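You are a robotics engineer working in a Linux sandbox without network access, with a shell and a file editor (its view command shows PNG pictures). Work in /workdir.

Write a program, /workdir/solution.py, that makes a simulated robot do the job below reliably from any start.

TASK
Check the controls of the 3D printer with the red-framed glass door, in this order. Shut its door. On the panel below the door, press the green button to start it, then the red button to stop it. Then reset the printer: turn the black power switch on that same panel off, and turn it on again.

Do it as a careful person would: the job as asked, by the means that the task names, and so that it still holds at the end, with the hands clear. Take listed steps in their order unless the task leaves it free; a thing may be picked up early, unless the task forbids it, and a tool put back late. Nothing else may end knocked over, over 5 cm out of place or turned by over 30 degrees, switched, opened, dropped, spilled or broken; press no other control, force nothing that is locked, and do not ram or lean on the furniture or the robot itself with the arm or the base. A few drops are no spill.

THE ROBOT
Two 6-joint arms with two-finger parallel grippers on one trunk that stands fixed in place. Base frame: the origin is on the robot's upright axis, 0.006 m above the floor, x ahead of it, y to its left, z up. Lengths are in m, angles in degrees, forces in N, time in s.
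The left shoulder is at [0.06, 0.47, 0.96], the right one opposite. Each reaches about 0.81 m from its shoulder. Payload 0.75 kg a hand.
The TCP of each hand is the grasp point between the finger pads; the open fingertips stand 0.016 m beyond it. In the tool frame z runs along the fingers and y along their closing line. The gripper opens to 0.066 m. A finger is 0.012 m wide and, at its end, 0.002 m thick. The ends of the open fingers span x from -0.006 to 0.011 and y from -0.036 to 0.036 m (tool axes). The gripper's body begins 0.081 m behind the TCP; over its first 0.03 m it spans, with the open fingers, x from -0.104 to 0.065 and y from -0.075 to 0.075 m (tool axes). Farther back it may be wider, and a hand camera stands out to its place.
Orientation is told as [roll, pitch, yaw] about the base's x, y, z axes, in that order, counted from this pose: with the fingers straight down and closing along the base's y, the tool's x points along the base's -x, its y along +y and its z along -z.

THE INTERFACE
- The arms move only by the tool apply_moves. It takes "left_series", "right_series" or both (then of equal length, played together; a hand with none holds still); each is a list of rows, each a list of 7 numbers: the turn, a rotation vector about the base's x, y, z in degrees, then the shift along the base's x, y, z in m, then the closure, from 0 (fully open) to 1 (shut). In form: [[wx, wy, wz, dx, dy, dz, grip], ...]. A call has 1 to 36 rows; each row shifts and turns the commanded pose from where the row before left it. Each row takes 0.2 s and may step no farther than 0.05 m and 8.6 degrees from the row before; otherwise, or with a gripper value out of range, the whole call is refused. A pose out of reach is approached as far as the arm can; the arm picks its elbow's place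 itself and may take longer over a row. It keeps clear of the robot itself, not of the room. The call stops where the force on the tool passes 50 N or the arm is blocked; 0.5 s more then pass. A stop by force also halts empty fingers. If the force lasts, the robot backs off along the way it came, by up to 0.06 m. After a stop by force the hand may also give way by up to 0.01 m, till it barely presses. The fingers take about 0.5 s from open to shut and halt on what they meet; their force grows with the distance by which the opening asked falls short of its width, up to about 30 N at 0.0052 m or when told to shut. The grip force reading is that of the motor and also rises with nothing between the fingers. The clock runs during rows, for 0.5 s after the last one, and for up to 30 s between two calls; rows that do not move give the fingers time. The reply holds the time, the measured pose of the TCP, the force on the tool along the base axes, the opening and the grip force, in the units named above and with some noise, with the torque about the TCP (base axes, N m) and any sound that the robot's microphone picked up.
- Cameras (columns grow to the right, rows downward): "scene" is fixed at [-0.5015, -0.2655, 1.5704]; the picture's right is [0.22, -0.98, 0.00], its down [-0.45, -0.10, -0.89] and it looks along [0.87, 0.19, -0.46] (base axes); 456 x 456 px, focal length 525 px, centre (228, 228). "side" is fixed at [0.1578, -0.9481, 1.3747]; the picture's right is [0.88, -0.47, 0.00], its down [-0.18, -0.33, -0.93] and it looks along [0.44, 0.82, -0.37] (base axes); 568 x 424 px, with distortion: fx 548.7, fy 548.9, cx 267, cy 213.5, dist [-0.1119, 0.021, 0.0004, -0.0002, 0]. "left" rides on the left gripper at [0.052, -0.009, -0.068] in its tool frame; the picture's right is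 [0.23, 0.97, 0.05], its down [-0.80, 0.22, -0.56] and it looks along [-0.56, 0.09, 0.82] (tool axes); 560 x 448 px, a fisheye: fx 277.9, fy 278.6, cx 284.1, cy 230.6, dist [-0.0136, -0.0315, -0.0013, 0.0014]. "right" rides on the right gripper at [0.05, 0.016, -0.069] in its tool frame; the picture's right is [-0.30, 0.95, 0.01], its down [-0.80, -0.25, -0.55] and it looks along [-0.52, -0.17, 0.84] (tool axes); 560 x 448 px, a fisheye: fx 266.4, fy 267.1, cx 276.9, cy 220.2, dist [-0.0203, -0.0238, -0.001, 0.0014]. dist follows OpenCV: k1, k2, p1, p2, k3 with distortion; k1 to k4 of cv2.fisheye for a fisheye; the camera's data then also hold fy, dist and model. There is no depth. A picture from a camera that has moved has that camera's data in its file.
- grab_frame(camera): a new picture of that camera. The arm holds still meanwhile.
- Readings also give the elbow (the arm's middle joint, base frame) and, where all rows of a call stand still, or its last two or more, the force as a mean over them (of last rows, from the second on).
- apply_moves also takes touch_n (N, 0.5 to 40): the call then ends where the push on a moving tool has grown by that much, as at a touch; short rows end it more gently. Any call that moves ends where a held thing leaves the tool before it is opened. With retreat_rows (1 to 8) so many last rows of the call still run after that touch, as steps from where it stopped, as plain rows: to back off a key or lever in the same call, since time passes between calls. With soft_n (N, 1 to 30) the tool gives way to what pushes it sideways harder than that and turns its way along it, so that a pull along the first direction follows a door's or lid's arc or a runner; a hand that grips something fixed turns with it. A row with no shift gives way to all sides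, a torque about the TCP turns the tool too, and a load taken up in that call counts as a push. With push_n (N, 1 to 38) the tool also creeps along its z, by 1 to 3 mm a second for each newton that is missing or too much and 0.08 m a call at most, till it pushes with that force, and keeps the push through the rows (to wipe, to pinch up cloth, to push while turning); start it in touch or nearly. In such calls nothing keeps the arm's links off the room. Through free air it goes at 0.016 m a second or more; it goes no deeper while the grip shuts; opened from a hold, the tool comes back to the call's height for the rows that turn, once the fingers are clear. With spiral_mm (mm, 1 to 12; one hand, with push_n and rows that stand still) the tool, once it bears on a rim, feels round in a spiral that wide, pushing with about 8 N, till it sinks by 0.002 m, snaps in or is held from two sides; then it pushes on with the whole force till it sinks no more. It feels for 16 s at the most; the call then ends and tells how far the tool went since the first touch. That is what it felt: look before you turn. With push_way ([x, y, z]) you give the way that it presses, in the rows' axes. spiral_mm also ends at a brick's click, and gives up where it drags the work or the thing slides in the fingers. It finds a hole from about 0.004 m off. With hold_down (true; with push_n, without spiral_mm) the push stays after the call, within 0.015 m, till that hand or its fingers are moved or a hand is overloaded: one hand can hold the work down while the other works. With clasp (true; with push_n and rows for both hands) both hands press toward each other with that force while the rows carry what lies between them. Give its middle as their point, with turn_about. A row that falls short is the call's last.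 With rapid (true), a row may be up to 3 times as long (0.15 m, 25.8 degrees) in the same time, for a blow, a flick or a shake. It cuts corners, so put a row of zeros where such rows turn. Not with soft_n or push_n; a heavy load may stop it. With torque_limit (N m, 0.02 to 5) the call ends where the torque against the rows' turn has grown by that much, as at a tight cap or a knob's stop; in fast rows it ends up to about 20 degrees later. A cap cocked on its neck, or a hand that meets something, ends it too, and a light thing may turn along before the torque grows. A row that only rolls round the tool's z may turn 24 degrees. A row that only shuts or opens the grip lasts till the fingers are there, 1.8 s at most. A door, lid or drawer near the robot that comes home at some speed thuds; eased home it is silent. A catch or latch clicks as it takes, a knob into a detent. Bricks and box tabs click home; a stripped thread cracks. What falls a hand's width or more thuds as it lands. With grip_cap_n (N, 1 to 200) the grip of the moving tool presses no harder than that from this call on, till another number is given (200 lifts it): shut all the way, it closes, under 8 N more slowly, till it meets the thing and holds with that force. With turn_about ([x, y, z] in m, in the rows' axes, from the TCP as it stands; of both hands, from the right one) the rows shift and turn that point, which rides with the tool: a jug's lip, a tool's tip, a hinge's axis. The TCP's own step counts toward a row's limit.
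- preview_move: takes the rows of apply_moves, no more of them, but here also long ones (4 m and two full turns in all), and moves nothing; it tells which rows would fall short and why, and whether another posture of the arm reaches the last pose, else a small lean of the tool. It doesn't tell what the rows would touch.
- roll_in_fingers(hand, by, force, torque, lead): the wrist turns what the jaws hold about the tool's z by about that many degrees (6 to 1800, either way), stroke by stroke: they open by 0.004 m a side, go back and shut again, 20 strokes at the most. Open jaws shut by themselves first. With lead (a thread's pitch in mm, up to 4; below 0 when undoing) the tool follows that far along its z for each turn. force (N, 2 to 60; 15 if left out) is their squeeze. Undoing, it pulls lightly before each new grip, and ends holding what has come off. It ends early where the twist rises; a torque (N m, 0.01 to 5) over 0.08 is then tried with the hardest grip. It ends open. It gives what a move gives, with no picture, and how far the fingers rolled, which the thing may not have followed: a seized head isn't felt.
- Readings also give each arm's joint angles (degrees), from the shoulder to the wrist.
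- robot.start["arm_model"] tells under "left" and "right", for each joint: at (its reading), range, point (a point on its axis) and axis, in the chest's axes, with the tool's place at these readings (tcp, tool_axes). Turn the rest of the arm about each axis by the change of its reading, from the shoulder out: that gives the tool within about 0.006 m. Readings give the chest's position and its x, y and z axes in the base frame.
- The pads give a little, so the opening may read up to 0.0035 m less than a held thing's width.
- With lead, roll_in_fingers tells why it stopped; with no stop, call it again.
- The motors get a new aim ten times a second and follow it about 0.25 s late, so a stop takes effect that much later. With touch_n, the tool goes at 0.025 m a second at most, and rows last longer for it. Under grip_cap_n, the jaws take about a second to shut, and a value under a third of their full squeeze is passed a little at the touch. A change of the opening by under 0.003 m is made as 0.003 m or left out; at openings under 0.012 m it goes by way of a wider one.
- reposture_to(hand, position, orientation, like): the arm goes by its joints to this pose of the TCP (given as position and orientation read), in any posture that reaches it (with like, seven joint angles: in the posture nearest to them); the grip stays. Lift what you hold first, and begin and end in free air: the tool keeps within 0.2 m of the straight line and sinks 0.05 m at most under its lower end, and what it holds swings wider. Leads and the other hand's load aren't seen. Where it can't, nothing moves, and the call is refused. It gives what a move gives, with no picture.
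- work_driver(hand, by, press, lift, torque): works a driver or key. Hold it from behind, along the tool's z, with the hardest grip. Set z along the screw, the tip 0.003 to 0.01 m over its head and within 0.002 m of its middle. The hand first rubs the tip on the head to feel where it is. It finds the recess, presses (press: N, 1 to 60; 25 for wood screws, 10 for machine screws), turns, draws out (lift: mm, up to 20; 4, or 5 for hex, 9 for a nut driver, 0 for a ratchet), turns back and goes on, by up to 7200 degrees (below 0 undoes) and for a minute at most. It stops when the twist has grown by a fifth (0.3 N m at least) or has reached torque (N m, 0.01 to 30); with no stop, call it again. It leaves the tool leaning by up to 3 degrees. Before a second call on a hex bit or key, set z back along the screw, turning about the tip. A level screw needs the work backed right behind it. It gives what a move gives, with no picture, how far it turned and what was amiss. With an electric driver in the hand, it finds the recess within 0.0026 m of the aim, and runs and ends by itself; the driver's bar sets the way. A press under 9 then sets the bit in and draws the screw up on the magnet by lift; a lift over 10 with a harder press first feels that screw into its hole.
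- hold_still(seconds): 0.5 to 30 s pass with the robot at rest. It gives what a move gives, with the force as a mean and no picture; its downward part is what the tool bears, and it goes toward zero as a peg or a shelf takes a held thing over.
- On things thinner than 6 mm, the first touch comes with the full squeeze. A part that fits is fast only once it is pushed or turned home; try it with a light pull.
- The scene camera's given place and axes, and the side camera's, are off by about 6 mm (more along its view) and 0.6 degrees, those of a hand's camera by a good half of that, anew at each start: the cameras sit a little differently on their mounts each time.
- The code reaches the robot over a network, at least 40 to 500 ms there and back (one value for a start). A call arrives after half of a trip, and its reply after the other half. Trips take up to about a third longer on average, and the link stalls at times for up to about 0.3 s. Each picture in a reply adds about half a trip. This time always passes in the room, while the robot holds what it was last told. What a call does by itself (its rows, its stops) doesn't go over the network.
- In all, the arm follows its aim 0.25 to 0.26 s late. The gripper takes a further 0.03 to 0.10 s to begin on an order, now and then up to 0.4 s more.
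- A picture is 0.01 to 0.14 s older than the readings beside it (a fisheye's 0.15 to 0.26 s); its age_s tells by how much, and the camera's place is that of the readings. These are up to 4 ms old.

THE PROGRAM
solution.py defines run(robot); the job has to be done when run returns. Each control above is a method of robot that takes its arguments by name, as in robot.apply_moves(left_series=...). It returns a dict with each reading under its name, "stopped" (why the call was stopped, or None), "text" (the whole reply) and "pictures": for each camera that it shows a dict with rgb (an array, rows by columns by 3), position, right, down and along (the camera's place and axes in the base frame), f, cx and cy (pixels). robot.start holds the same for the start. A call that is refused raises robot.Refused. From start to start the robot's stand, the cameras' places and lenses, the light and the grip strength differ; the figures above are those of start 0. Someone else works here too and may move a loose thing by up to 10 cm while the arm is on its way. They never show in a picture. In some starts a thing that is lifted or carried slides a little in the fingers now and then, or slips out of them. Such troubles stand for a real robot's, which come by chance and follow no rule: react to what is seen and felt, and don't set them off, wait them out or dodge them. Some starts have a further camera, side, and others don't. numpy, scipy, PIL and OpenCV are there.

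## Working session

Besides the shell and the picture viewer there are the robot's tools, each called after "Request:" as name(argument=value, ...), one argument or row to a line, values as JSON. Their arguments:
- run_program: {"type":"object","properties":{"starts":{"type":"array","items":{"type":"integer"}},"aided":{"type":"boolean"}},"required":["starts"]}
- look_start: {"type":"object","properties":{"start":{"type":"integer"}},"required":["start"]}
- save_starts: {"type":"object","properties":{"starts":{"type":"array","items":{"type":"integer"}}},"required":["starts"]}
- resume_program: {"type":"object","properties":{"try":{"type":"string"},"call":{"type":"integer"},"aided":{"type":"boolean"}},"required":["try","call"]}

Start 0 reads:
time_s: 0.0
left_position: [0.3004, 0.4695, 1.1572]
left_orientation: [0.1, 0.5, 0.0]
left_force: [-0.4, -0.5, -0.7]
left_moment: [-0.01, -0.08, -0.02]
left_grip_width: 0.066
left_grasp_force: 0.0
left_joint angles: [0.2, -19.2, 0.0, 91.0, -0.1, 108.8, 0.1]
left_elbow: [0.0172, 0.4699, 1.2631]
right_position: [0.2308, -0.3495, 1.2045]
right_orientation: [-0.4, 0.3, 0.0]
right_force: [-0.6, 0.5, -1.4]
right_moment: [0.03, -0.1, 0.03]
right_grip_width: 0.066
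right_grasp_force: 0.1
right_joint angles: [35.2, -21.2, 0.0, 82.7, -0.1, 119.0, 35.2]
right_elbow: [0.0169, -0.5009, 1.2611]
chest position: [0.0001, -0.0001, 0.96]
chest axes: [[1.0, 0.0, 0.0], [0.0, 1.0, 0.0], [0.0, 0.0, 1.0]]
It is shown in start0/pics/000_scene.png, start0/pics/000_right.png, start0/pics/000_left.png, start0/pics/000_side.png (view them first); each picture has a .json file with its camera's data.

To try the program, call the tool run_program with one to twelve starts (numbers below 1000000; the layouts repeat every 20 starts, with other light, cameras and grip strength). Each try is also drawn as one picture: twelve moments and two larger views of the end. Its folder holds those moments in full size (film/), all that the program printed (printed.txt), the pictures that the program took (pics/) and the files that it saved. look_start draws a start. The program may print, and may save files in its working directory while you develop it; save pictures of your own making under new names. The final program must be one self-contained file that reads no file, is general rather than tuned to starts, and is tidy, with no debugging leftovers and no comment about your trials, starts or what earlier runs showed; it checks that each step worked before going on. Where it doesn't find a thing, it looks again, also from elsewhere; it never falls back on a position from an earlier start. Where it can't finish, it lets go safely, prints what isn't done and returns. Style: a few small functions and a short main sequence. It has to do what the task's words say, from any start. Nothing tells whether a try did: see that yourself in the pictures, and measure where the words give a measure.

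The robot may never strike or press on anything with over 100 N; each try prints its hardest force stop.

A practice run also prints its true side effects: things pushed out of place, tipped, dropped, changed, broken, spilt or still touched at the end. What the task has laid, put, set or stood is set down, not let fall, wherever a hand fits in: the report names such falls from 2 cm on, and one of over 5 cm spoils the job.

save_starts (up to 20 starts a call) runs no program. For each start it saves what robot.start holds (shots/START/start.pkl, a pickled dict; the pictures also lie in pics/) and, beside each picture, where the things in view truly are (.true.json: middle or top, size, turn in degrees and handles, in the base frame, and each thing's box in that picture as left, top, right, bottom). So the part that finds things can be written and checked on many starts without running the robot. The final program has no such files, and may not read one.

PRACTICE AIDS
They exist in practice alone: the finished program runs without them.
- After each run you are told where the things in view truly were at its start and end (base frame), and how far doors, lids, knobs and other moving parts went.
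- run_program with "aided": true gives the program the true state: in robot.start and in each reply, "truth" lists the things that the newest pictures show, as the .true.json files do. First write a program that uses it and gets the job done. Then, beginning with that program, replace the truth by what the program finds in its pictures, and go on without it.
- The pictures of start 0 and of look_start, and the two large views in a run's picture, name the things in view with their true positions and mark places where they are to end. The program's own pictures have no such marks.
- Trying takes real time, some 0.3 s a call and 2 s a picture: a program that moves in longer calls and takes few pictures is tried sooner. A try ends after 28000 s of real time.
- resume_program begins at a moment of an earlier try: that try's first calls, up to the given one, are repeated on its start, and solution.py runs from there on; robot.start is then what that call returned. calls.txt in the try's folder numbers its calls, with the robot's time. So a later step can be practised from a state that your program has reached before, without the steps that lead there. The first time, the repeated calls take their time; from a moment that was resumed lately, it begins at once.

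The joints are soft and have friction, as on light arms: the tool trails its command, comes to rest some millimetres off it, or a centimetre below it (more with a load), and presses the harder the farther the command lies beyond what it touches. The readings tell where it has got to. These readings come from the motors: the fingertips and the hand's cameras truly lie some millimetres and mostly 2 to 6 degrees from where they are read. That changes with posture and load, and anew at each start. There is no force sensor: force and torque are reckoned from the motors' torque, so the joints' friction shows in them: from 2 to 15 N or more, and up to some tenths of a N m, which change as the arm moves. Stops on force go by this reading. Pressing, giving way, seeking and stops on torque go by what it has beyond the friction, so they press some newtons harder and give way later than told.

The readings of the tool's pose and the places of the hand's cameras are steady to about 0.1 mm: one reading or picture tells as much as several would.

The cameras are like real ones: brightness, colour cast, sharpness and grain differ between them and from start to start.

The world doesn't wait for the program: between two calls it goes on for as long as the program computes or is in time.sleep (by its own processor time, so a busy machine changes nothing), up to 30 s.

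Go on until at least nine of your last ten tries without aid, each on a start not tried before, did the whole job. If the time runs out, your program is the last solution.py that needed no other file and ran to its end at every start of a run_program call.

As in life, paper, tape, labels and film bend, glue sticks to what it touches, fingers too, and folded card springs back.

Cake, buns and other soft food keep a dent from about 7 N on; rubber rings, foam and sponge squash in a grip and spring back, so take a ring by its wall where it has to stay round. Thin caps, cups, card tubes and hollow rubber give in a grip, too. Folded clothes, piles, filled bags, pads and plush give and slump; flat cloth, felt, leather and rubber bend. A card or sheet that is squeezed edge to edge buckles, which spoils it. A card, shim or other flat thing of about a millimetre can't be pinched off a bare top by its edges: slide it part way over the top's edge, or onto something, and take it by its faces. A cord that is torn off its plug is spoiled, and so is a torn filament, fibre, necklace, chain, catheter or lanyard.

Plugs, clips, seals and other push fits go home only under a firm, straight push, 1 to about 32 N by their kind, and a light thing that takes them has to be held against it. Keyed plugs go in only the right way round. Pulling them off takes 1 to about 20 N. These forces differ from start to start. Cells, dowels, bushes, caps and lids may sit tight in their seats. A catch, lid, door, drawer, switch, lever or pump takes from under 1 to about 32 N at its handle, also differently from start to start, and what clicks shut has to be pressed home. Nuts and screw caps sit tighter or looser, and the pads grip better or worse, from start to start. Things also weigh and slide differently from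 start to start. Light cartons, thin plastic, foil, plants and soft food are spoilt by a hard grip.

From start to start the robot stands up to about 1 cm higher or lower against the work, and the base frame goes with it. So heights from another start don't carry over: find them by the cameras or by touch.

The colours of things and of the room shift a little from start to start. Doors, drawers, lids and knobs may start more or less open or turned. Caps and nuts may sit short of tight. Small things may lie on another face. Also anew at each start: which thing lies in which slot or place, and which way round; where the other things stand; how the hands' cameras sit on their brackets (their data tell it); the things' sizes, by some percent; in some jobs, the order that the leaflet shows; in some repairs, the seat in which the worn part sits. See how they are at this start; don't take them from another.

```bash
cd /workdir; ls -laR . | head -50; cat start0/pics/*.json; nproc; python3 -c "import cv2, scipy, numpy; print(cv2.__version__, scipy.__version__, numpy.__version__)"
```

```text
.:
total 16
drwxr-xr-x  4 agent agent 4096 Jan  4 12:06 .
drwxr-xr-x 22 root  root  4096 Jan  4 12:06 ..
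drwxr-xr-x  2 agent agent 4096 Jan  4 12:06 pics
drwxr-xr-x  3 agent agent 4096 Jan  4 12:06 start0

./pics:
total 8
drwxr-xr-x 2 agent agent 4096 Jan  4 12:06 .
drwxr-xr-x 4 agent agent 4096 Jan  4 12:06 ..

./start0:
total 12
drwxr-xr-x 3 agent agent 4096 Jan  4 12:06 .
drwxr-xr-x 4 agent agent 4096 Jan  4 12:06 ..
drwxr-xr-x 2 agent agent 4096 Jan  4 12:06 pics

./start0/pics:
total 1308
drwxr-xr-x 2 agent agent   4096 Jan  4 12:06 .
drwxr-xr-x 3 agent agent   4096 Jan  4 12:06 ..
-rw-r--r-- 1 agent agent    274 Jan  1  1970 000_left.json
-rw-r--r-- 1 agent agent 334254 Jan  1  1970 000_left.png
-rw-r--r-- 1 agent agent    274 Jan  1  1970 000_right.json
-rw-r--r-- 1 agent agent 291849 Jan  1  1970 000_right.png
-rw-r--r-- 1 agent agent    200 Jan  1  1970 000_scene.json
-rw-r--r-- 1 agent agent 312782 Jan  1  1970 000_scene.png
-rw-r--r-- 1 agent agent    277 Jan  1  1970 000_side.json
-rw-r--r-- 1 agent agent 366547 Jan  1  1970 000_side.png
{"position": [0.25, 0.4601, 1.2237], "right": [-0.2303, 0.972, -0.0468], "down": [0.8019, 0.2168, 0.5567], "along": [0.5513, 0.0907, -0.8294], "f": 277.9, "cx": 284.1, "cy": 230.6, "fy": 278.6, "dist": [-0.0136, -0.0315, -0.0013, 0.0014], "model": "fisheye", "age_s": 0.187}{"position": [0.1799, -0.3319, 1.2739], "right": [0.3023, 0.9531, -0.016], "down": [0.8, -0.2445, 0.5479], "along": [0.5183, -0.1784, -0.8364], "f": 266.4, "cx": 276.9, "cy": 220.2, "fy": 267.1, "dist": [-0.0203, -0.0238, -0.001, 0.0014], "model": "fisheye", "age_s": 0.208}{"position": [-0.5015, -0.2655, 1.5704], "right": [0.2161, -0.9764, 0.0], "down": [-0.4457, -0.0986, -0.8897], "along": [0.8687, 0.1922, -0.4565], "f": 525.2, "cx": 228.0, "cy": 228.0, "age_s": 0.024}{"position": [0.1578, -0.9481, 1.3747], "right": [0.8801, -0.4747, 0.0], "down": [-0.1776, -0.3293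, -0.9274], "along": [0.4402, 0.8162, -0.3741], "f": 548.7, "cx": 267.0, "cy": 213.5, "fy": 548.9, "dist": [-0.1119, 0.021, 0.0004, -0.0002, 0], "model": "radial", "age_s": 0.022}2
4.12.0 1.16.1 2.3.5
```

View /workdir/start0/pics/000_scene.png

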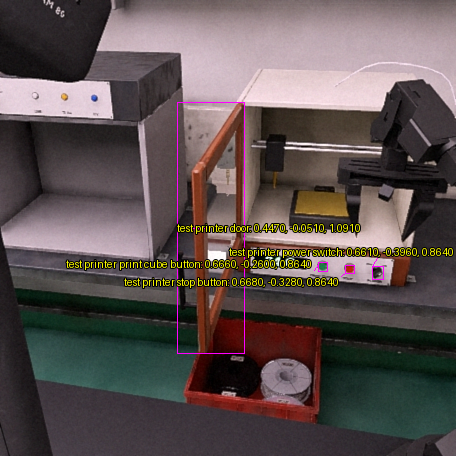

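View /workdir/start0/pics/000_side.png

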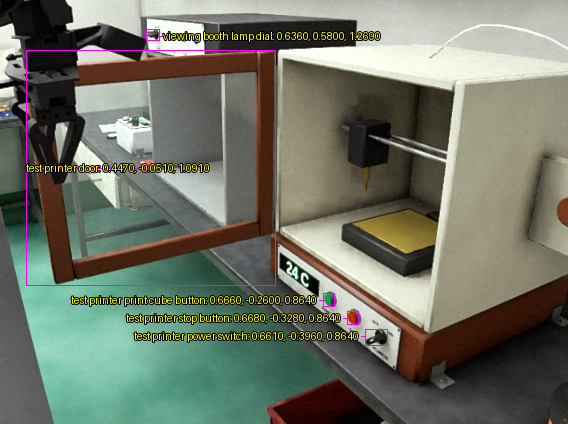

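View /workdir/start0/pics/000_left.png

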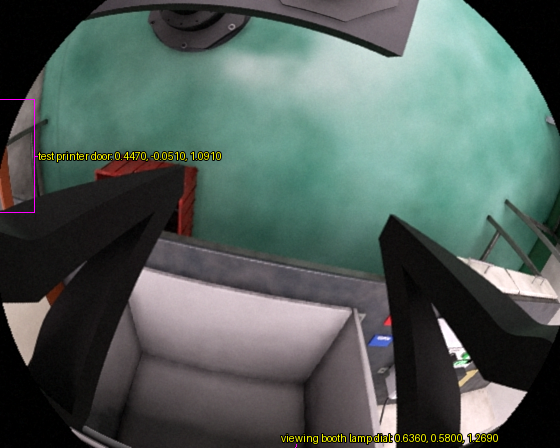

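View /workdir/start0/pics/000_right.png

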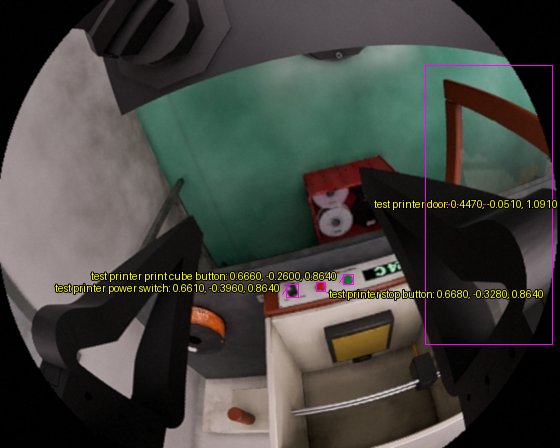

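Request:
save_starts(
  starts=[0,1,2,3,4,5,6,7,8,9,10,11,12,13,14,15,16,17,18,19],
)

```text
shots/0: start.pkl, pics/000_scene.true.json, pics/000_right.true.json, pics/000_left.true.json, pics/000_side.true.json
shots/1: start.pkl, pics/000_scene.true.json, pics/000_right.true.json, pics/000_left.true.json, pics/000_side.true.json
shots/2: start.pkl, pics/000_scene.true.json, pics/000_right.true.json, pics/000_left.true.json, pics/000_side.true.json
shots/3: start.pkl, pics/000_scene.true.json, pics/000_right.true.json, pics/000_left.true.json, pics/000_side.true.json
shots/4: start.pkl, pics/000_scene.true.json, pics/000_right.true.json, pics/000_left.true.json, pics/000_side.true.json
shots/5: start.pkl, pics/000_scene.true.json, pics/000_right.true.json, pics/000_left.true.json, pics/000_side.true.json
shots/6: start.pkl, pics/000_scene.true.json, pics/000_right.true.json, pics/000_left.true.json, pics/000_side.true.json
shots/7: start.pkl, pics/000_scene.true.json, pics/000_right.true.json, pics/000_left.true.json, pics/000_side.true.json
shots/8: start.pkl, pics/000_scene.true.json, pics/000_right.true.json, pics/000_left.true.json, pics/000_side.true.json
shots/9: start.pkl, pics/000_scene.true.json, pics/000_right.true.json, pics/000_left.true.json, pics/000_side.true.json
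shots/10: start.pkl, pics/000_scene.true.json, pics/000_right.true.json, pics/000_left.true.json, pics/000_side.true.json
shots/11: start.pkl, pics/000_scene.true.json, pics/000_right.true.json, pics/000_left.true.json, pics/000_side.true.json
shots/12: start.pkl, pics/000_scene.true.json, pics/000_right.true.json, pics/000_left.true.json, pics/000_side.true.json
shots/13: start.pkl, pics/000_scene.true.json, pics/000_right.true.json, pics/000_left.true.json, pics/000_side.true.json
shots/14: start.pkl, pics/000_scene.true.json, pics/000_right.true.json, pics/000_left.true.json, pics/000_side.true.json
shots/15: start.pkl, pics/000_scene.true.json, pics/000_right.true.json, pics/000_left.true.json, pics/000_side.true.json
shots/16: start.pkl, pics/000_scene.true.json, pics/000_right.true.json, pics/000_left.true.json, pics/000_side.true.json
shots/17: start.pkl, pics/000_scene.true.json, pics/000_right.true.json, pics/000_left.true.json, pics/000_side.true.json
shots/18: start.pkl, pics/000_scene.true.json, pics/000_right.true.json, pics/000_left.true.json, pics/000_side.true.json
shots/19: start.pkl, pics/000_scene.true.json, pics/000_right.true.json, pics/000_left.true.json, pics/000_side.true.json
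```

```bash
cd /workdir; ls -R shots/0 shots/1; for c in scene side right left; do cat shots/0/pics/000_$c.true.json; echo; done; python3 -c "
import pickle
s=pickle.load(open('shots/0/start.pkl','rb'))
for k,v in s.items():
    if k=='pictures':
        for c,p in v.items(): print(c,{a:(b if a!='rgb' else b.shape) for a,b in p.items()})
    else: print(k,repr(v))
"
```

```text
shots/0:
pics
start.pkl

shots/0/pics:
000_left.json
000_left.png
000_left.true.json
000_right.json
000_right.png
000_right.true.json
000_scene.json
000_scene.png
000_scene.true.json
000_side.json
000_side.png
000_side.true.json

shots/1:
pics
start.pkl

shots/1/pics:
000_left.json
000_left.png
000_left.true.json
000_right.json
000_right.png
000_right.true.json
000_scene.json
000_scene.png
000_scene.true.json
000_side.json
000_side.png
000_side.true.json
{"time_s": 0.0, "things": [{"name": "test printer door", "centre": [0.447, -0.051, 1.091], "handles": [[0.263, -0.014, 1.044]], "moves": "turns", "axis": [0.0, 0.0, -1.0], "pivot": [0.665, -0.038, 0.909], "now": 90.1, "shut_open": [0.0, 110.0], "box": [177, 102, 244, 353]}, {"name": "test printer print cube button", "centre": [0.666, -0.26, 0.864], "handles": [[0.661, -0.261, 0.864]], "moves": "slides", "axis": [1.0, 0.03, 0.0], "now": -0.0, "shut_open": [0.0, 0.004], "box": [318, 262, 327, 271]}, {"name": "test printer stop button", "centre": [0.668, -0.328, 0.864], "handles": [[0.663, -0.328, 0.864]], "moves": "slides", "axis": [1.0, 0.03, 0.0], "now": -0.0, "shut_open": [0.0, 0.004], "box": [345, 265, 354, 273]}, {"name": "test printer power switch", "centre": [0.661, -0.396, 0.864], "handles": [[0.656, -0.396, 0.864]], "moves": "turns", "axis": [1.0, 0.03, 0.0], "pivot": [0.676, -0.396, 0.864], "now": 90.0, "shut_open": [0.0, 90.0], "box": [372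, 266, 383, 279]}, {"name": "viewing booth lamp dial", "centre": [0.636, 0.58, 1.269], "handles": [[0.631, 0.58, 1.269]], "moves": "turns", "axis": [1.0, 0.03, 0.0], "pivot": [0.651, 0.581, 1.269], "now": 0.0, "shut_open": [0.0, 150.0]}]}
{"time_s": 0.0, "things": [{"name": "test printer door", "centre": [0.447, -0.051, 1.091], "handles": [[0.263, -0.014, 1.044]], "moves": "turns", "axis": [0.0, 0.0, -1.0], "pivot": [0.665, -0.038, 0.909], "now": 90.1, "shut_open": [0.0, 110.0], "box": [26, 50, 275, 285]}, {"name": "test printer print cube button", "centre": [0.666, -0.26, 0.864], "handles": [[0.661, -0.261, 0.864]], "moves": "slides", "axis": [1.0, 0.03, 0.0], "now": -0.0, "shut_open": [0.0, 0.004], "box": [323, 293, 334, 306]}, {"name": "test printer stop button", "centre": [0.668, -0.328, 0.864], "handles": [[0.663, -0.328, 0.864]], "moves": "slides", "axis": [1.0, 0.03, 0.0], "now": -0.0, "shut_open": [0.0, 0.004], "box": [347, 311, 358, 324]}, {"name": "test printer power switch", "centre": [0.661, -0.396, 0.864], "handles": [[0.656, -0.396, 0.864]], "moves": "turns", "axis": [1.0, 0.03, 0.0], "pivot": [0.676, -0.396, 0.864], "now": 90.0, "shut_open": [0.0, 90.0], "box": [365, 329, 387, 345]}, {"name": "viewing booth lamp dial", "centre": [0.636, 0.58, 1.269], "handles": [[0.631, 0.58, 1.269]], "moves": "turns", "axis": [1.0, 0.03, 0.0], "pivot": [0.651, 0.581, 1.269], "now": 0.0, "shut_open": [0.0, 150.0], "box": [146, 29, 159, 40]}]}
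{"time_s": 0.0, "things": [{"name": "test printer door", "centre": [0.447, -0.051, 1.091], "handles": [[0.263, -0.014, 1.044]], "moves": "turns", "axis": [0.0, 0.0, -1.0], "pivot": [0.665, -0.038, 0.909], "now": 90.1, "shut_open": [0.0, 110.0], "box": [425, 65, 552, 344]}, {"name": "test printer print cube button", "centre": [0.666, -0.26, 0.864], "handles": [[0.661, -0.261, 0.864]], "moves": "slides", "axis": [1.0, 0.03, 0.0], "now": -0.0, "shut_open": [0.0, 0.004], "box": [343, 274, 353, 284]}, {"name": "test printer stop button", "centre": [0.668, -0.328, 0.864], "handles": [[0.663, -0.328, 0.864]], "moves": "slides", "axis": [1.0, 0.03, 0.0], "now": -0.0, "shut_open": [0.0, 0.004], "box": [316, 282, 325, 291]}, {"name": "test printer power switch", "centre": [0.661, -0.396, 0.864], "handles": [[0.656, -0.396, 0.864]], "moves": "turns", "axis": [1.0, 0.03, 0.0], "pivot": [0.676, -0.396, 0.864], "now": 90.0, "shut_open": [0.0, 90.0], "box": [286, 284, 298, 297]}, {"name": "viewing booth lamp dial", "centre": [0.636, 0.58, 1.269], "handles": [[0.631, 0.58, 1.269]], "moves": "turns", "axis": [1.0, 0.03, 0.0], "pivot": [0.651, 0.581, 1.269], "now": 0.0, "shut_open": [0.0, 150.0]}]}
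{"time_s": 0.0, "things": [{"name": "test printer door", "centre": [0.447, -0.051, 1.091], "handles": [[0.263, -0.014, 1.044]], "moves": "turns", "axis": [0.0, 0.0, -1.0], "pivot": [0.665, -0.038, 0.909], "now": 90.1, "shut_open": [0.0, 110.0], "box": [-9, 99, 34, 212]}, {"name": "test printer print cube button", "centre": [0.666, -0.26, 0.864], "handles": [[0.661, -0.261, 0.864]], "moves": "slides", "axis": [1.0, 0.03, 0.0], "now": -0.0, "shut_open": [0.0, 0.004]}, {"name": "test printer stop button", "centre": [0.668, -0.328, 0.864], "handles": [[0.663, -0.328, 0.864]], "moves": "slides", "axis": [1.0, 0.03, 0.0], "now": -0.0, "shut_open": [0.0, 0.004]}, {"name": "test printer power switch", "centre": [0.661, -0.396, 0.864], "handles": [[0.656, -0.396, 0.864]], "moves": "turns", "axis": [1.0, 0.03, 0.0], "pivot": [0.676, -0.396, 0.864], "now": 90.0, "shut_open": [0.0, 90.0]}, {"name": "viewing booth lamp dial", "centre": [0.636, 0.58, 1.269], "handles": [[0.631, 0.58, 1.269]], "moves": "turns", "axis": [1.0, 0.03, 0.0], "pivot": [0.651, 0.581, 1.269], "now": 0.0, "shut_open": [0.0, 150.0], "box": [281, 516, 311, 525]}]}
stopped None
text 'time_s: 0.0\nleft_position: [0.3004, 0.4695, 1.1572]\nleft_orientation: [0.1, 0.5, 0.0]\nleft_force: [-0.4, -0.5, -0.7]\nleft_moment: [-0.01, -0.08, -0.02]\nleft_grip_width: 0.066\nleft_grasp_force: 0.0\nleft_joint angles: [0.2, -19.2, 0.0, 91.0, -0.1, 108.8, 0.1]\nleft_elbow: [0.0172, 0.4699, 1.2631]\nright_position: [0.2308, -0.3495, 1.2045]\nright_orientation: [-0.4, 0.3, 0.0]\nright_force: [-0.6, 0.5, -1.4]\nright_moment: [0.03, -0.1, 0.03]\nright_grip_width: 0.066\nright_grasp_force: 0.1\nright_joint angles: [35.2, -21.2, 0.0, 82.7, -0.1, 119.0, 35.2]\nright_elbow: [0.0169, -0.5009, 1.2611]\nchest position: [0.0001, -0.0001, 0.96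]\nchest axes: [[1.0, 0.0, 0.0], [0.0, 1.0, 0.0], [0.0, 0.0, 1.0]]'
time_s 0.0
left_position [0.3004, 0.4695, 1.1572]
left_orientation [0.1, 0.5, 0.0]
left_force [-0.4, -0.5, -0.7]
left_moment [-0.01, -0.08, -0.02]
left_grip_width 0.066
left_grasp_force 0.0
left_joint angles [0.2, -19.2, 0.0, 91.0, -0.1, 108.8, 0.1]
left_elbow [0.0172, 0.4699, 1.2631]
right_position [0.2308, -0.3495, 1.2045]
right_orientation [-0.4, 0.3, 0.0]
right_force [-0.6, 0.5, -1.4]
right_moment [0.03, -0.1, 0.03]
right_grip_width 0.066
right_grasp_force 0.1
right_joint angles [35.2, -21.2, 0.0, 82.7, -0.1, 119.0, 35.2]
right_elbow [0.0169, -0.5009, 1.2611]
chest position [0.0001, -0.0001, 0.96]
chest axes [[1.0, 0.0, 0.0], [0.0, 1.0, 0.0], [0.0, 0.0, 1.0]]
scene {'position': array([-0.5015, -0.2655,  1.5704]), 'right': array([ 0.2161, -0.9764,  0.    ]), 'down': array([-0.4457, -0.0986, -0.8897]), 'along': array([ 0.8687,  0.1922, -0.4565]), 'f': 525.2, 'cx': 228.0, 'cy': 228.0, 'age_s': 0.024, 'rgb': (456, 456, 3)}
right {'position': array([ 0.1799, -0.3319,  1.2739]), 'right': array([ 0.3023,  0.9531, -0.016 ]), 'down': array([ 0.8   , -0.2445,  0.5479]), 'along': array([ 0.5183, -0.1784, -0.8364]), 'f': 266.4, 'cx': 276.9, 'cy': 220.2, 'fy': 267.1, 'dist': array([-0.0203, -0.0238, -0.001 ,  0.0014]), 'model': 'fisheye', 'age_s': 0.208, 'rgb': (448, 560, 3)}
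left {'position': array([0.25  , 0.4601, 1.2237]), 'right': array([-0.2303,  0.972 , -0.0468]), 'down': array([0.8019, 0.2168, 0.5567]), 'along': array([ 0.5513,  0.0907, -0.8294]), 'f': 277.9, 'cx': 284.1, 'cy': 230.6, 'fy': 278.6, 'dist': array([-0.0136, -0.0315, -0.0013,  0.0014]), 'model': 'fisheye', 'age_s': 0.187, 'rgb': (448, 560, 3)}
side {'position': array([ 0.1578, -0.9481,  1.3747]), 'right': array([ 0.8801, -0.4747,  0.    ]), 'down': array([-0.1776, -0.3293, -0.9274]), 'along': array([ 0.4402,  0.8162, -0.3741]), 'f': 548.7, 'cx': 267.0, 'cy': 213.5, 'fy': 548.9, 'dist': array([-0.1119,  0.021 ,  0.0004, -0.0002,  0.    ]), 'model': 'radial', 'age_s': 0.022, 'rgb': (424, 568, 3)}
arm_model {'left': {'at': [0.16, -19.25, 0.0, 90.96, -0.12, 108.8, 0.09], 'range': [[-175.0, 175.0], [-104.0, 70.0], [0.0, 0.0], [2.0, 178.0], [-175.0, 175.0], [-105.0, 126.0], [-175.0, 175.0]], 'point': [[0.06, 0.47, -0.0481], [0.06, 0.47, 0.0], [0.06, 0.47, 0.0], [0.0173, 0.4701, 0.3029], [0.2072, 0.4696, 0.3656], [0.3022, 0.4693, 0.397], [0.3012, 0.4695, 0.2923]], 'axis': [[0.0, 0.0, -1.0], [0.0029, 1.0, 0.0], [0.0, 0.0, 0.0], [0.0029, 1.0, 0.0], [-0.9495, 0.0027, -0.3138], [0.0022, 1.0, 0.002], [0.009, -0.002, 1.0]], 'slides': [False, False, False, False, False, False, False], 'tcp': [0.3004, 0.4697, 0.1973], 'tool_axes': [[-1.0, -0.0003, 0.0082], [-0.0002, 1.0, 0.002], [-0.0082, 0.002, -1.0]]}, 'right': {'at': [35.25, -21.19, 0.0, 82.71, -0.08, 118.98, 35.17], 'range': [[-175.0, 175.0], [-104.0, 70.0], [0.0, 0.0], [2.0, 178.0], [-175.0, 175.0], [-105.0, 126.0], [-175.0, 175.0]], 'point': [[0.06, -0.47, -0.048], [0.06, -0.47, 0.0], [0.06, -0.47, 0.0], [0.0168, -0.5005, 0.3012], [0.1604, -0.3991, 0.3966], [0.2322, -0.3483, 0.4443], [0.2315, -0.349, 0.3395]], 'axis': [[0.0, 0.0, 1.0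], [-0.5771, 0.8167, 0.0], [0.0, 0.0, 0.0], [-0.5771, 0.8167, 0.0], [0.7179, 0.5073, 0.4768], [-0.5766, 0.817, -0.0012], [-0.0065, -0.0061, -1.0]], 'slides': [False, False, False, False, False, False, False], 'tcp': [0.2309, -0.3496, 0.2445], 'tool_axes': [[-1.0, 0.0001, 0.0057], [0.0001, 1.0, -0.0061], [-0.0057, -0.0061, -1.0]]}}
```

```bash
cd /workdir; cat > summ.py <<'E'
import pickle,json,sys,os,numpy as np
for i in sorted(int(d) for d in os.listdir('shots')):
    s=pickle.load(open(f'shots/{i}/start.pkl','rb'))
    t=json.load(open(f'shots/{i}/pics/000_scene.true.json'))['things']
    print(i,list(s['pictures']),'L',s['left_position'],s['left_orientation'],'R',s['right_position'],s['right_orientation'],'cam',s['pictures']['scene']['position'],s['pictures']['scene']['f'])
    for x in t:
        print('    ',x['name'][-16:],x['centre'],x.get('handles'),x.get('pivot'),x.get('axis'),x.get('now'),x.get('shut_open'))
E
python3 summ.py
python3 - <<'E'
import pickle,numpy as np
from PIL import Image
for c in ['scene','right']:
  for k in range(2):
    ims=[Image.fromarray(pickle.load(open(f'/workdir/shots/{i}/start.pkl','rb'))['pictures'][c]['rgb']) for i in range(k*10,k*10+10)]
    w,h=ims[0].size
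    M=Image.new('RGB',(w*4,h*3))
    for j,im in enumerate(ims): M.paste(im,((j%4)*w,(j//4)*h))
    M.save(f'/workdir/pics/m_{c}{k}.png')
E
```

```text
0 ['scene', 'right', 'left', 'side'] L [0.3004, 0.4695, 1.1572] [0.1, 0.5, 0.0] R [0.2308, -0.3495, 1.2045] [-0.4, 0.3, 0.0] cam [-0.5015 -0.2655  1.5704] 525.2
     est printer door [0.447, -0.051, 1.091] [[0.263, -0.014, 1.044]] [0.665, -0.038, 0.909] [0.0, 0.0, -1.0] 90.1 [0.0, 110.0]
     rint cube button [0.666, -0.26, 0.864] [[0.661, -0.261, 0.864]] None [1.0, 0.03, 0.0] -0.0 [0.0, 0.004]
     nter stop button [0.668, -0.328, 0.864] [[0.663, -0.328, 0.864]] None [1.0, 0.03, 0.0] -0.0 [0.0, 0.004]
     ter power switch [0.661, -0.396, 0.864] [[0.656, -0.396, 0.864]] [0.676, -0.396, 0.864] [1.0, 0.03, 0.0] 90.0 [0.0, 90.0]
      booth lamp dial [0.636, 0.58, 1.269] [[0.631, 0.58, 1.269]] [0.651, 0.581, 1.269] [1.0, 0.03, 0.0] 0.0 [0.0, 150.0]
1 ['scene', 'right', 'left', 'side'] L [0.2999, 0.4698, 1.1577] [0.1, 0.4, -0.2] R [0.2881, -0.2068, 1.1514] [-0.5, 0.5, -0.1] cam [ 0.2668 -0.5735  1.7401] 441.5
     est printer door [0.313, 0.151, 1.093] [[0.132, 0.198, 1.046]] [0.532, 0.151, 0.911] [0.0, 0.0, -1.0] 91.2 [0.0, 110.0]
     rint cube button [0.524, -0.072, 0.865] [[0.519, -0.072, 0.865]] None [1.0, -0.01, 0.0] -0.0 [0.0, 0.004]
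     nter stop button [0.523, -0.139, 0.865] [[0.518, -0.139, 0.865]] None [1.0, -0.01, 0.0] -0.0 [0.0, 0.004]
     ter power switch [0.514, -0.207, 0.865] [[0.509, -0.207, 0.865]] [0.529, -0.207, 0.865] [1.0, -0.01, 0.0] 90.0 [0.0, 90.0]
2 ['scene', 'right', 'left', 'side'] L [0.3005, 0.4705, 1.158] [0.0, 0.4, -0.1] R [0.292, -0.2012, 1.1842] [-0.5, 0.3, 0.1] cam [ 0.5959 -0.4155  1.7689] 436.4
     est printer door [0.444, 0.197, 1.103] [[0.263, 0.243, 1.056]] [0.663, 0.199, 0.921] [0.0, 0.0, -1.0] 84.5 [0.0, 110.0]
     rint cube button [0.631, -0.022, 0.876] [[0.626, -0.021, 0.876]] None [0.99, -0.12, 0.0] -0.0 [0.0, 0.004]
     nter stop button [0.623, -0.089, 0.876] [[0.618, -0.088, 0.876]] None [0.99, -0.12, 0.0] -0.0 [0.0, 0.004]
     ter power switch [0.606, -0.155, 0.876] [[0.601, -0.154, 0.876]] [0.621, -0.157, 0.876] [0.99, -0.12, 0.0] 90.0 [0.0, 90.0]
3 ['scene', 'right', 'left', 'side'] L [0.2999, 0.4697, 1.1581] [0.1, 0.3, 0.0] R [0.289, -0.2063, 1.1568] [-0.6, 0.3, 0.0] cam [ 0.4695 -0.6102  1.5418] 626.4
     est printer door [0.444, 0.147, 1.098] [[0.259, 0.117, 1.051]] [0.644, 0.235, 0.916] [0.0, 0.0, -1.0] 66.7 [0.0, 110.0]
     rint cube button [0.633, 0.013, 0.871] [[0.628, 0.013, 0.871]] None [1.0, -0.02, 0.0] -0.0 [0.0, 0.004]
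     nter stop button [0.632, -0.055, 0.871] [[0.627, -0.055, 0.871]] None [1.0, -0.02, 0.0] -0.0 [0.0, 0.004]
     ter power switch [0.621, -0.122, 0.871] [[0.616, -0.122, 0.871]] [0.636, -0.123, 0.871] [1.0, -0.02, 0.0] 90.0 [0.0, 90.0]
4 ['scene', 'right', 'left', 'side'] L [0.2998, 0.4699, 1.1634] [0.1, 0.4, 0.0] R [0.263, -0.3775, 1.1649] [-0.3, 0.2, 0.0] cam [ 0.126  -0.7894  1.8429] 578.4
     est printer door [0.544, -0.353, 1.105] [[0.394, -0.241, 1.058]] [0.747, -0.435, 0.923] [0.0, 0.0, -1.0] 63.3 [0.0, 110.0]
     rint cube button [0.571, -0.572, 0.877] [[0.568, -0.568, 0.877]] None [0.64, -0.77, 0.0] -0.0 [0.0, 0.004]
     nter stop button [0.519, -0.615, 0.877] [[0.516, -0.611, 0.877]] None [0.64, -0.77, 0.0] -0.0 [0.0, 0.004]
     ter power switch [0.461, -0.651, 0.877] [[0.458, -0.647, 0.877]] [0.471, -0.663, 0.877] [0.64, -0.77, 0.0] 90.0 [0.0, 90.0]
5 ['scene', 'right', 'left', 'side'] L [0.3002, 0.4695, 1.1587] [0.1, 0.4, 0.0] R [0.2841, -0.2115, 1.1633] [-0.4, 0.4, 0.1] cam [-0.0243 -0.5795  1.6619] 346.8
     est printer door [0.42, 0.17, 1.104] [[0.24, 0.219, 1.057]] [0.639, 0.169, 0.922] [0.0, 0.0, -1.0] 97.5 [0.0, 110.0]
     rint cube button [0.654, -0.053, 0.877] [[0.649, -0.054, 0.877]] None [1.0, 0.09, 0.0] -0.0 [0.0, 0.004]
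     nter stop button [0.66, -0.121, 0.877] [[0.655, -0.121, 0.877]] None [1.0, 0.09, 0.0] -0.0 [0.0, 0.004]
     ter power switch [0.658, -0.189, 0.877] [[0.653, -0.189, 0.877]] [0.673, -0.188, 0.877] [1.0, 0.09, 0.0] 90.0 [0.0, 90.0]
      booth lamp dial [0.572, 0.784, 1.282] [[0.567, 0.783, 1.282]] [0.587, 0.785, 1.282] [1.0, 0.09, 0.0] 0.0 [0.0, 150.0]
6 ['scene', 'right', 'left', 'side'] L [0.3004, 0.4699, 1.1579] [0.1, 0.4, -0.3] R [0.2717, -0.2278, 1.146] [-0.5, 0.4, 0.0] cam [-0.6448 -0.6138  1.7242] 556.5
     est printer door [0.308, 0.158, 1.087] [[0.124, 0.192, 1.041]] [0.526, 0.176, 0.906] [0.0, 0.0, -1.0] 86.5 [0.0, 110.0]
     rint cube button [0.518, -0.047, 0.86] [[0.513, -0.047, 0.86]] None [1.0, -0.01, 0.0] -0.0 [0.0, 0.004]
     nter stop button [0.517, -0.114, 0.86] [[0.512, -0.114, 0.86]] None [1.0, -0.01, 0.0] -0.0 [0.0, 0.004]
     ter power switch [0.507, -0.182, 0.86] [[0.502, -0.182, 0.86]] [0.522, -0.182, 0.86] [1.0, -0.01, 0.0] 90.0 [0.0, 90.0]
7 ['scene', 'right', 'left', 'side'] L [0.3004, 0.4704, 1.1579] [-0.1, 0.3, 0.0] R [0.285, -0.2109, 1.1494] [-0.5, 0.3, 0.0] cam [ 0.6185 -0.4628  1.6791] 475.8
     est printer door [0.438, 0.139, 1.09] [[0.254, 0.105, 1.043]] [0.635, 0.234, 0.908] [0.0, 0.0, -1.0] 66.8 [0.0, 110.0]
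     rint cube button [0.631, 0.011, 0.862] [[0.626, 0.011, 0.862]] None [1.0, 0.01, 0.0] -0.0 [0.0, 0.004]
     nter stop button [0.632, -0.057, 0.862] [[0.627, -0.057, 0.862]] None [1.0, 0.01, 0.0] -0.0 [0.0, 0.004]
     ter power switch [0.623, -0.125, 0.862] [[0.618, -0.125, 0.862]] [0.638, -0.124, 0.862] [1.0, 0.01, 0.0] 90.0 [0.0, 90.0]
8 ['scene', 'right', 'left', 'side'] L [0.2582, 0.6534, 1.1486] [-1.1, 1.1, 0.1] R [0.2721, -0.1009, 1.1534] [-0.7, 0.3, 0.0] cam [ 0.6613 -0.55    1.5486] 454.5
     est printer door [0.431, 0.314, 1.095] [[0.263, 0.397, 1.049]] [0.646, 0.272, 0.914] [0.0, 0.0, -1.0] 108.1 [0.0, 110.0]
     rint cube button [0.659, 0.049, 0.868] [[0.654, 0.049, 0.868]] None [1.0, 0.09, 0.0] -0.0 [0.0, 0.004]
     nter stop button [0.665, -0.018, 0.868] [[0.66, -0.019, 0.868]] None [1.0, 0.09, 0.0] -0.0 [0.0, 0.004]
     ter power switch [0.662, -0.086, 0.868] [[0.657, -0.087, 0.868]] [0.677, -0.085, 0.868] [1.0, 0.09, 0.0] 90.0 [0.0, 90.0]
      booth lamp dial [0.582, 0.887, 1.273] [[0.577, 0.886, 1.273]] [0.597, 0.888, 1.273] [1.0, 0.09, 0.0] 0.0 [0.0, 150.0]
9 ['scene', 'right', 'left', 'side'] L [0.3002, 0.4695, 1.1576] [0.1, 0.5, -0.1] R [0.2713, -0.3183, 1.1611] [-0.1, 0.4, 0.1] cam [ 0.1215 -0.7389  1.8179] 426.4
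     est printer door [0.475, -0.299, 1.101] [[0.322, -0.192, 1.054]] [0.681, -0.374, 0.919] [0.0, 0.0, -1.0] 60.3 [0.0, 110.0]
     rint cube button [0.503, -0.508, 0.874] [[0.5, -0.504, 0.874]] None [0.62, -0.78, 0.0] -0.0 [0.0, 0.004]
     nter stop button [0.45, -0.55, 0.874] [[0.447, -0.546, 0.874]] None [0.62, -0.78, 0.0] -0.0 [0.0, 0.004]
     ter power switch [0.391, -0.585, 0.874] [[0.388, -0.581, 0.874]] [0.401, -0.596, 0.874] [0.62, -0.78, 0.0] 90.0 [0.0, 90.0]
10 ['scene', 'right', 'left', 'side'] L [0.2999, 0.4699, 1.1573] [0.2, 0.5, 0.0] R [0.3119, -0.2794, 1.1499] [-0.4, 0.4, 0.1] cam [ 0.6829 -0.6743  1.5474] 561.3
     est printer door [0.479, 0.046, 1.091] [[0.292, 0.04, 1.044]] [0.689, 0.109, 0.909] [0.0, 0.0, -1.0] 73.5 [0.0, 110.0]
     rint cube button [0.676, -0.113, 0.864] [[0.671, -0.113, 0.864]] None [1.0, -0.03, 0.0] -0.0 [0.0, 0.004]
     nter stop button [0.674, -0.181, 0.864] [[0.669, -0.181, 0.864]] None [1.0, -0.03, 0.0] -0.0 [0.0, 0.004]
     ter power switch [0.664, -0.248, 0.864] [[0.659, -0.248, 0.864]] [0.679, -0.249, 0.864] [1.0, -0.03, 0.0] 90.0 [0.0, 90.0]
11 ['scene', 'right', 'left', 'side'] L [0.3003, 0.4705, 1.1569] [0.0, 0.6, -0.1] R [0.2732, -0.0995, 1.1529] [-0.6, 0.4, -0.1] cam [ 0.3371 -0.4454  1.6881] 435.4
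     est printer door [0.392, 0.202, 1.095] [[0.207, 0.181, 1.048]] [0.596, 0.281, 0.914] [0.0, 0.0, -1.0] 67.0 [0.0, 110.0]
     rint cube button [0.576, 0.059, 0.868] [[0.571, 0.06, 0.868]] None [1.0, -0.06, 0.0] -0.0 [0.0, 0.004]
     nter stop button [0.572, -0.008, 0.868] [[0.567, -0.008, 0.868]] None [1.0, -0.06, 0.0] -0.0 [0.0, 0.004]
     ter power switch [0.559, -0.075, 0.868] [[0.554, -0.075, 0.868]] [0.574, -0.076, 0.868] [1.0, -0.06, 0.0] 90.0 [0.0, 90.0]
12 ['scene', 'right', 'left', 'side'] L [0.3, 0.4696, 1.1574] [0.1, 0.5, 0.0] R [0.3147, -0.2762, 1.1501] [-0.4, 0.5, 0.1] cam [-0.1637 -0.2058  1.7802] 408.4
     est printer door [0.356, 0.138, 1.091] [[0.172, 0.171, 1.044]] [0.575, 0.157, 0.909] [0.0, 0.0, -1.0] 81.6 [0.0, 110.0]
     rint cube button [0.548, -0.064, 0.864] [[0.543, -0.064, 0.864]] None [1.0, -0.09, 0.0] -0.0 [0.0, 0.004]
     nter stop button [0.541, -0.132, 0.864] [[0.536, -0.131, 0.864]] None [1.0, -0.09, 0.0] -0.0 [0.0, 0.004]
     ter power switch [0.526, -0.198, 0.864] [[0.521, -0.198, 0.864]] [0.541, -0.199, 0.864] [1.0, -0.09, 0.0] 90.0 [0.0, 90.0]
13 ['scene', 'right', 'left', 'side'] L [0.3, 0.4704, 1.1572] [-0.1, 0.5, -0.1] R [0.2545, -0.1395, 1.1565] [-0.4, 0.2, 0.0] cam [-0.3042 -0.3407  1.5294] 495.4
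     est printer door [0.36, 0.178, 1.098] [[0.173, 0.183, 1.051]] [0.573, 0.227, 0.916] [0.0, 0.0, -1.0] 79.1 [0.0, 110.0]
     rint cube button [0.568, 0.004, 0.87] [[0.563, 0.004, 0.87]] None [1.0, 0.01, 0.0] -0.0 [0.0, 0.004]
     nter stop button [0.569, -0.063, 0.87] [[0.564, -0.063, 0.87]] None [1.0, 0.01, 0.0] -0.0 [0.0, 0.004]
     ter power switch [0.56, -0.131, 0.87] [[0.555, -0.131, 0.87]] [0.575, -0.131, 0.87] [1.0, 0.01, 0.0] 90.0 [0.0, 90.0]
14 ['scene', 'right', 'left', 'side'] L [0.3003, 0.4702, 1.1612] [0.0, 0.4, 0.1] R [0.3181, -0.4931, 1.1649] [-0.1, 0.5, -0.1] cam [-0.4584 -0.1089  1.7026] 309.0
     est printer door [0.525, -0.301, 1.105] [[0.368, -0.199, 1.058]] [0.733, -0.369, 0.923] [0.0, 0.0, -1.0] 71.3 [0.0, 110.0]
     rint cube button [0.589, -0.539, 0.878] [[0.585, -0.536, 0.878]] None [0.78, -0.62, 0.0] -0.0 [0.0, 0.004]
     nter stop button [0.547, -0.592, 0.878] [[0.543, -0.589, 0.878]] None [0.78, -0.62, 0.0] -0.0 [0.0, 0.004]
     ter power switch [0.497, -0.639, 0.878] [[0.493, -0.636, 0.878]] [0.509, -0.648, 0.878] [0.78, -0.62, 0.0] 90.0 [0.0, 90.0]
15 ['scene', 'right', 'left', 'side'] L [0.3, 0.4704, 1.1575] [0.0, 0.4, 0.0] R [0.2862, -0.3063, 1.2045] [-0.4, 0.3, 0.0] cam [-0.025  -0.6322  1.8806] 515.9
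     est printer door [0.556, -0.348, 1.1] [[0.391, -0.261, 1.053]] [0.77, -0.396, 0.918] [0.0, 0.0, -1.0] 59.4 [0.0, 110.0]
     rint cube button [0.607, -0.549, 0.873] [[0.604, -0.545, 0.873]] None [0.7, -0.71, 0.0] -0.0 [0.0, 0.004]
     nter stop button [0.559, -0.596, 0.873] [[0.556, -0.593, 0.873]] None [0.7, -0.71, 0.0] -0.0 [0.0, 0.004]
     ter power switch [0.505, -0.638, 0.873] [[0.501, -0.634, 0.873]] [0.515, -0.648, 0.873] [0.7, -0.71, 0.0] 90.0 [0.0, 90.0]
16 ['scene', 'right', 'left', 'side'] L [0.3009, 0.4698, 1.1923] [0.1, 0.4, 0.1] R [0.3051, -0.441, 1.1956] [0.1, 0.5, 0.0] cam [-0.5586 -0.2017  2.0063] 492.4
     est printer door [0.495, -0.173, 1.098] [[0.316, -0.121, 1.051]] [0.714, -0.178, 0.916] [0.0, 0.0, -1.0] 54.4 [0.0, 110.0]
     rint cube button [0.57, -0.348, 0.871] [[0.566, -0.345, 0.871]] None [0.78, -0.63, 0.0] -0.0 [0.0, 0.004]
     nter stop button [0.528, -0.401, 0.871] [[0.524, -0.398, 0.871]] None [0.78, -0.63, 0.0] -0.0 [0.0, 0.004]
     ter power switch [0.478, -0.448, 0.871] [[0.474, -0.445, 0.871]] [0.49, -0.458, 0.871] [0.78, -0.63, 0.0] 90.0 [0.0, 90.0]
17 ['scene', 'right', 'left', 'side'] L [0.3001, 0.4704, 1.1579] [-0.1, 0.4, 0.0] R [0.2648, -0.1189, 1.1571] [-0.6, 0.4, 0.0] cam [ 0.581  -0.3189  1.8199] 425.7
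     est printer door [0.399, 0.235, 1.099] [[0.218, 0.28, 1.052]] [0.618, 0.238, 0.918] [0.0, 0.0, -1.0] 89.2 [0.0, 110.0]
     rint cube button [0.604, 0.015, 0.872] [[0.599, 0.016, 0.872]] None [1.0, -0.03, 0.0] -0.0 [0.0, 0.004]
     nter stop button [0.602, -0.052, 0.872] [[0.597, -0.052, 0.872]] None [1.0, -0.03, 0.0] -0.0 [0.0, 0.004]
     ter power switch [0.591, -0.12, 0.872] [[0.586, -0.119, 0.872]] [0.606, -0.12, 0.872] [1.0, -0.03, 0.0] 90.0 [0.0, 90.0]
18 ['scene', 'right', 'left', 'side'] L [0.3, 0.4699, 1.1575] [0.1, 0.6, 0.1] R [0.3013, -0.1873, 1.1608] [-0.5, 0.4, 0.1] cam [ 0.443  -0.3651  1.8289] 486.8
     est printer door [0.383, 0.213, 1.102] [[0.199, 0.245, 1.055]] [0.601, 0.233, 0.92] [0.0, 0.0, -1.0] 84.1 [0.0, 110.0]
     rint cube button [0.585, 0.011, 0.875] [[0.58, 0.011, 0.875]] None [1.0, -0.05, 0.0] -0.0 [0.0, 0.004]
     nter stop button [0.582, -0.057, 0.875] [[0.577, -0.057, 0.875]] None [1.0, -0.05, 0.0] -0.0 [0.0, 0.004]
     ter power switch [0.57, -0.124, 0.875] [[0.565, -0.124, 0.875]] [0.585, -0.125, 0.875] [1.0, -0.05, 0.0] 90.0 [0.0, 90.0]
19 ['scene', 'right', 'left', 'side'] L [0.3005, 0.4699, 1.1577] [0.1, 0.4, 0.1] R [0.306, -0.1801, 1.1553] [-0.5, 0.4, 0.0] cam [ 0.4666 -0.5181  1.6519] 502.0
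     est printer door [0.386, 0.199, 1.097] [[0.2, 0.223, 1.05]] [0.603, 0.227, 0.915] [0.0, 0.0, -1.0] 80.9 [0.0, 110.0]
     rint cube button [0.584, 0.005, 0.869] [[0.579, 0.006, 0.869]] None [1.0, -0.06, 0.0] -0.0 [0.0, 0.004]
     nter stop button [0.58, -0.062, 0.869] [[0.575, -0.062, 0.869]] None [1.0, -0.06, 0.0] -0.0 [0.0, 0.004]
     ter power switch [0.566, -0.129, 0.869] [[0.562, -0.129, 0.869]] [0.581, -0.13, 0.869] [1.0, -0.06, 0.0] 90.0 [0.0, 90.0]
```

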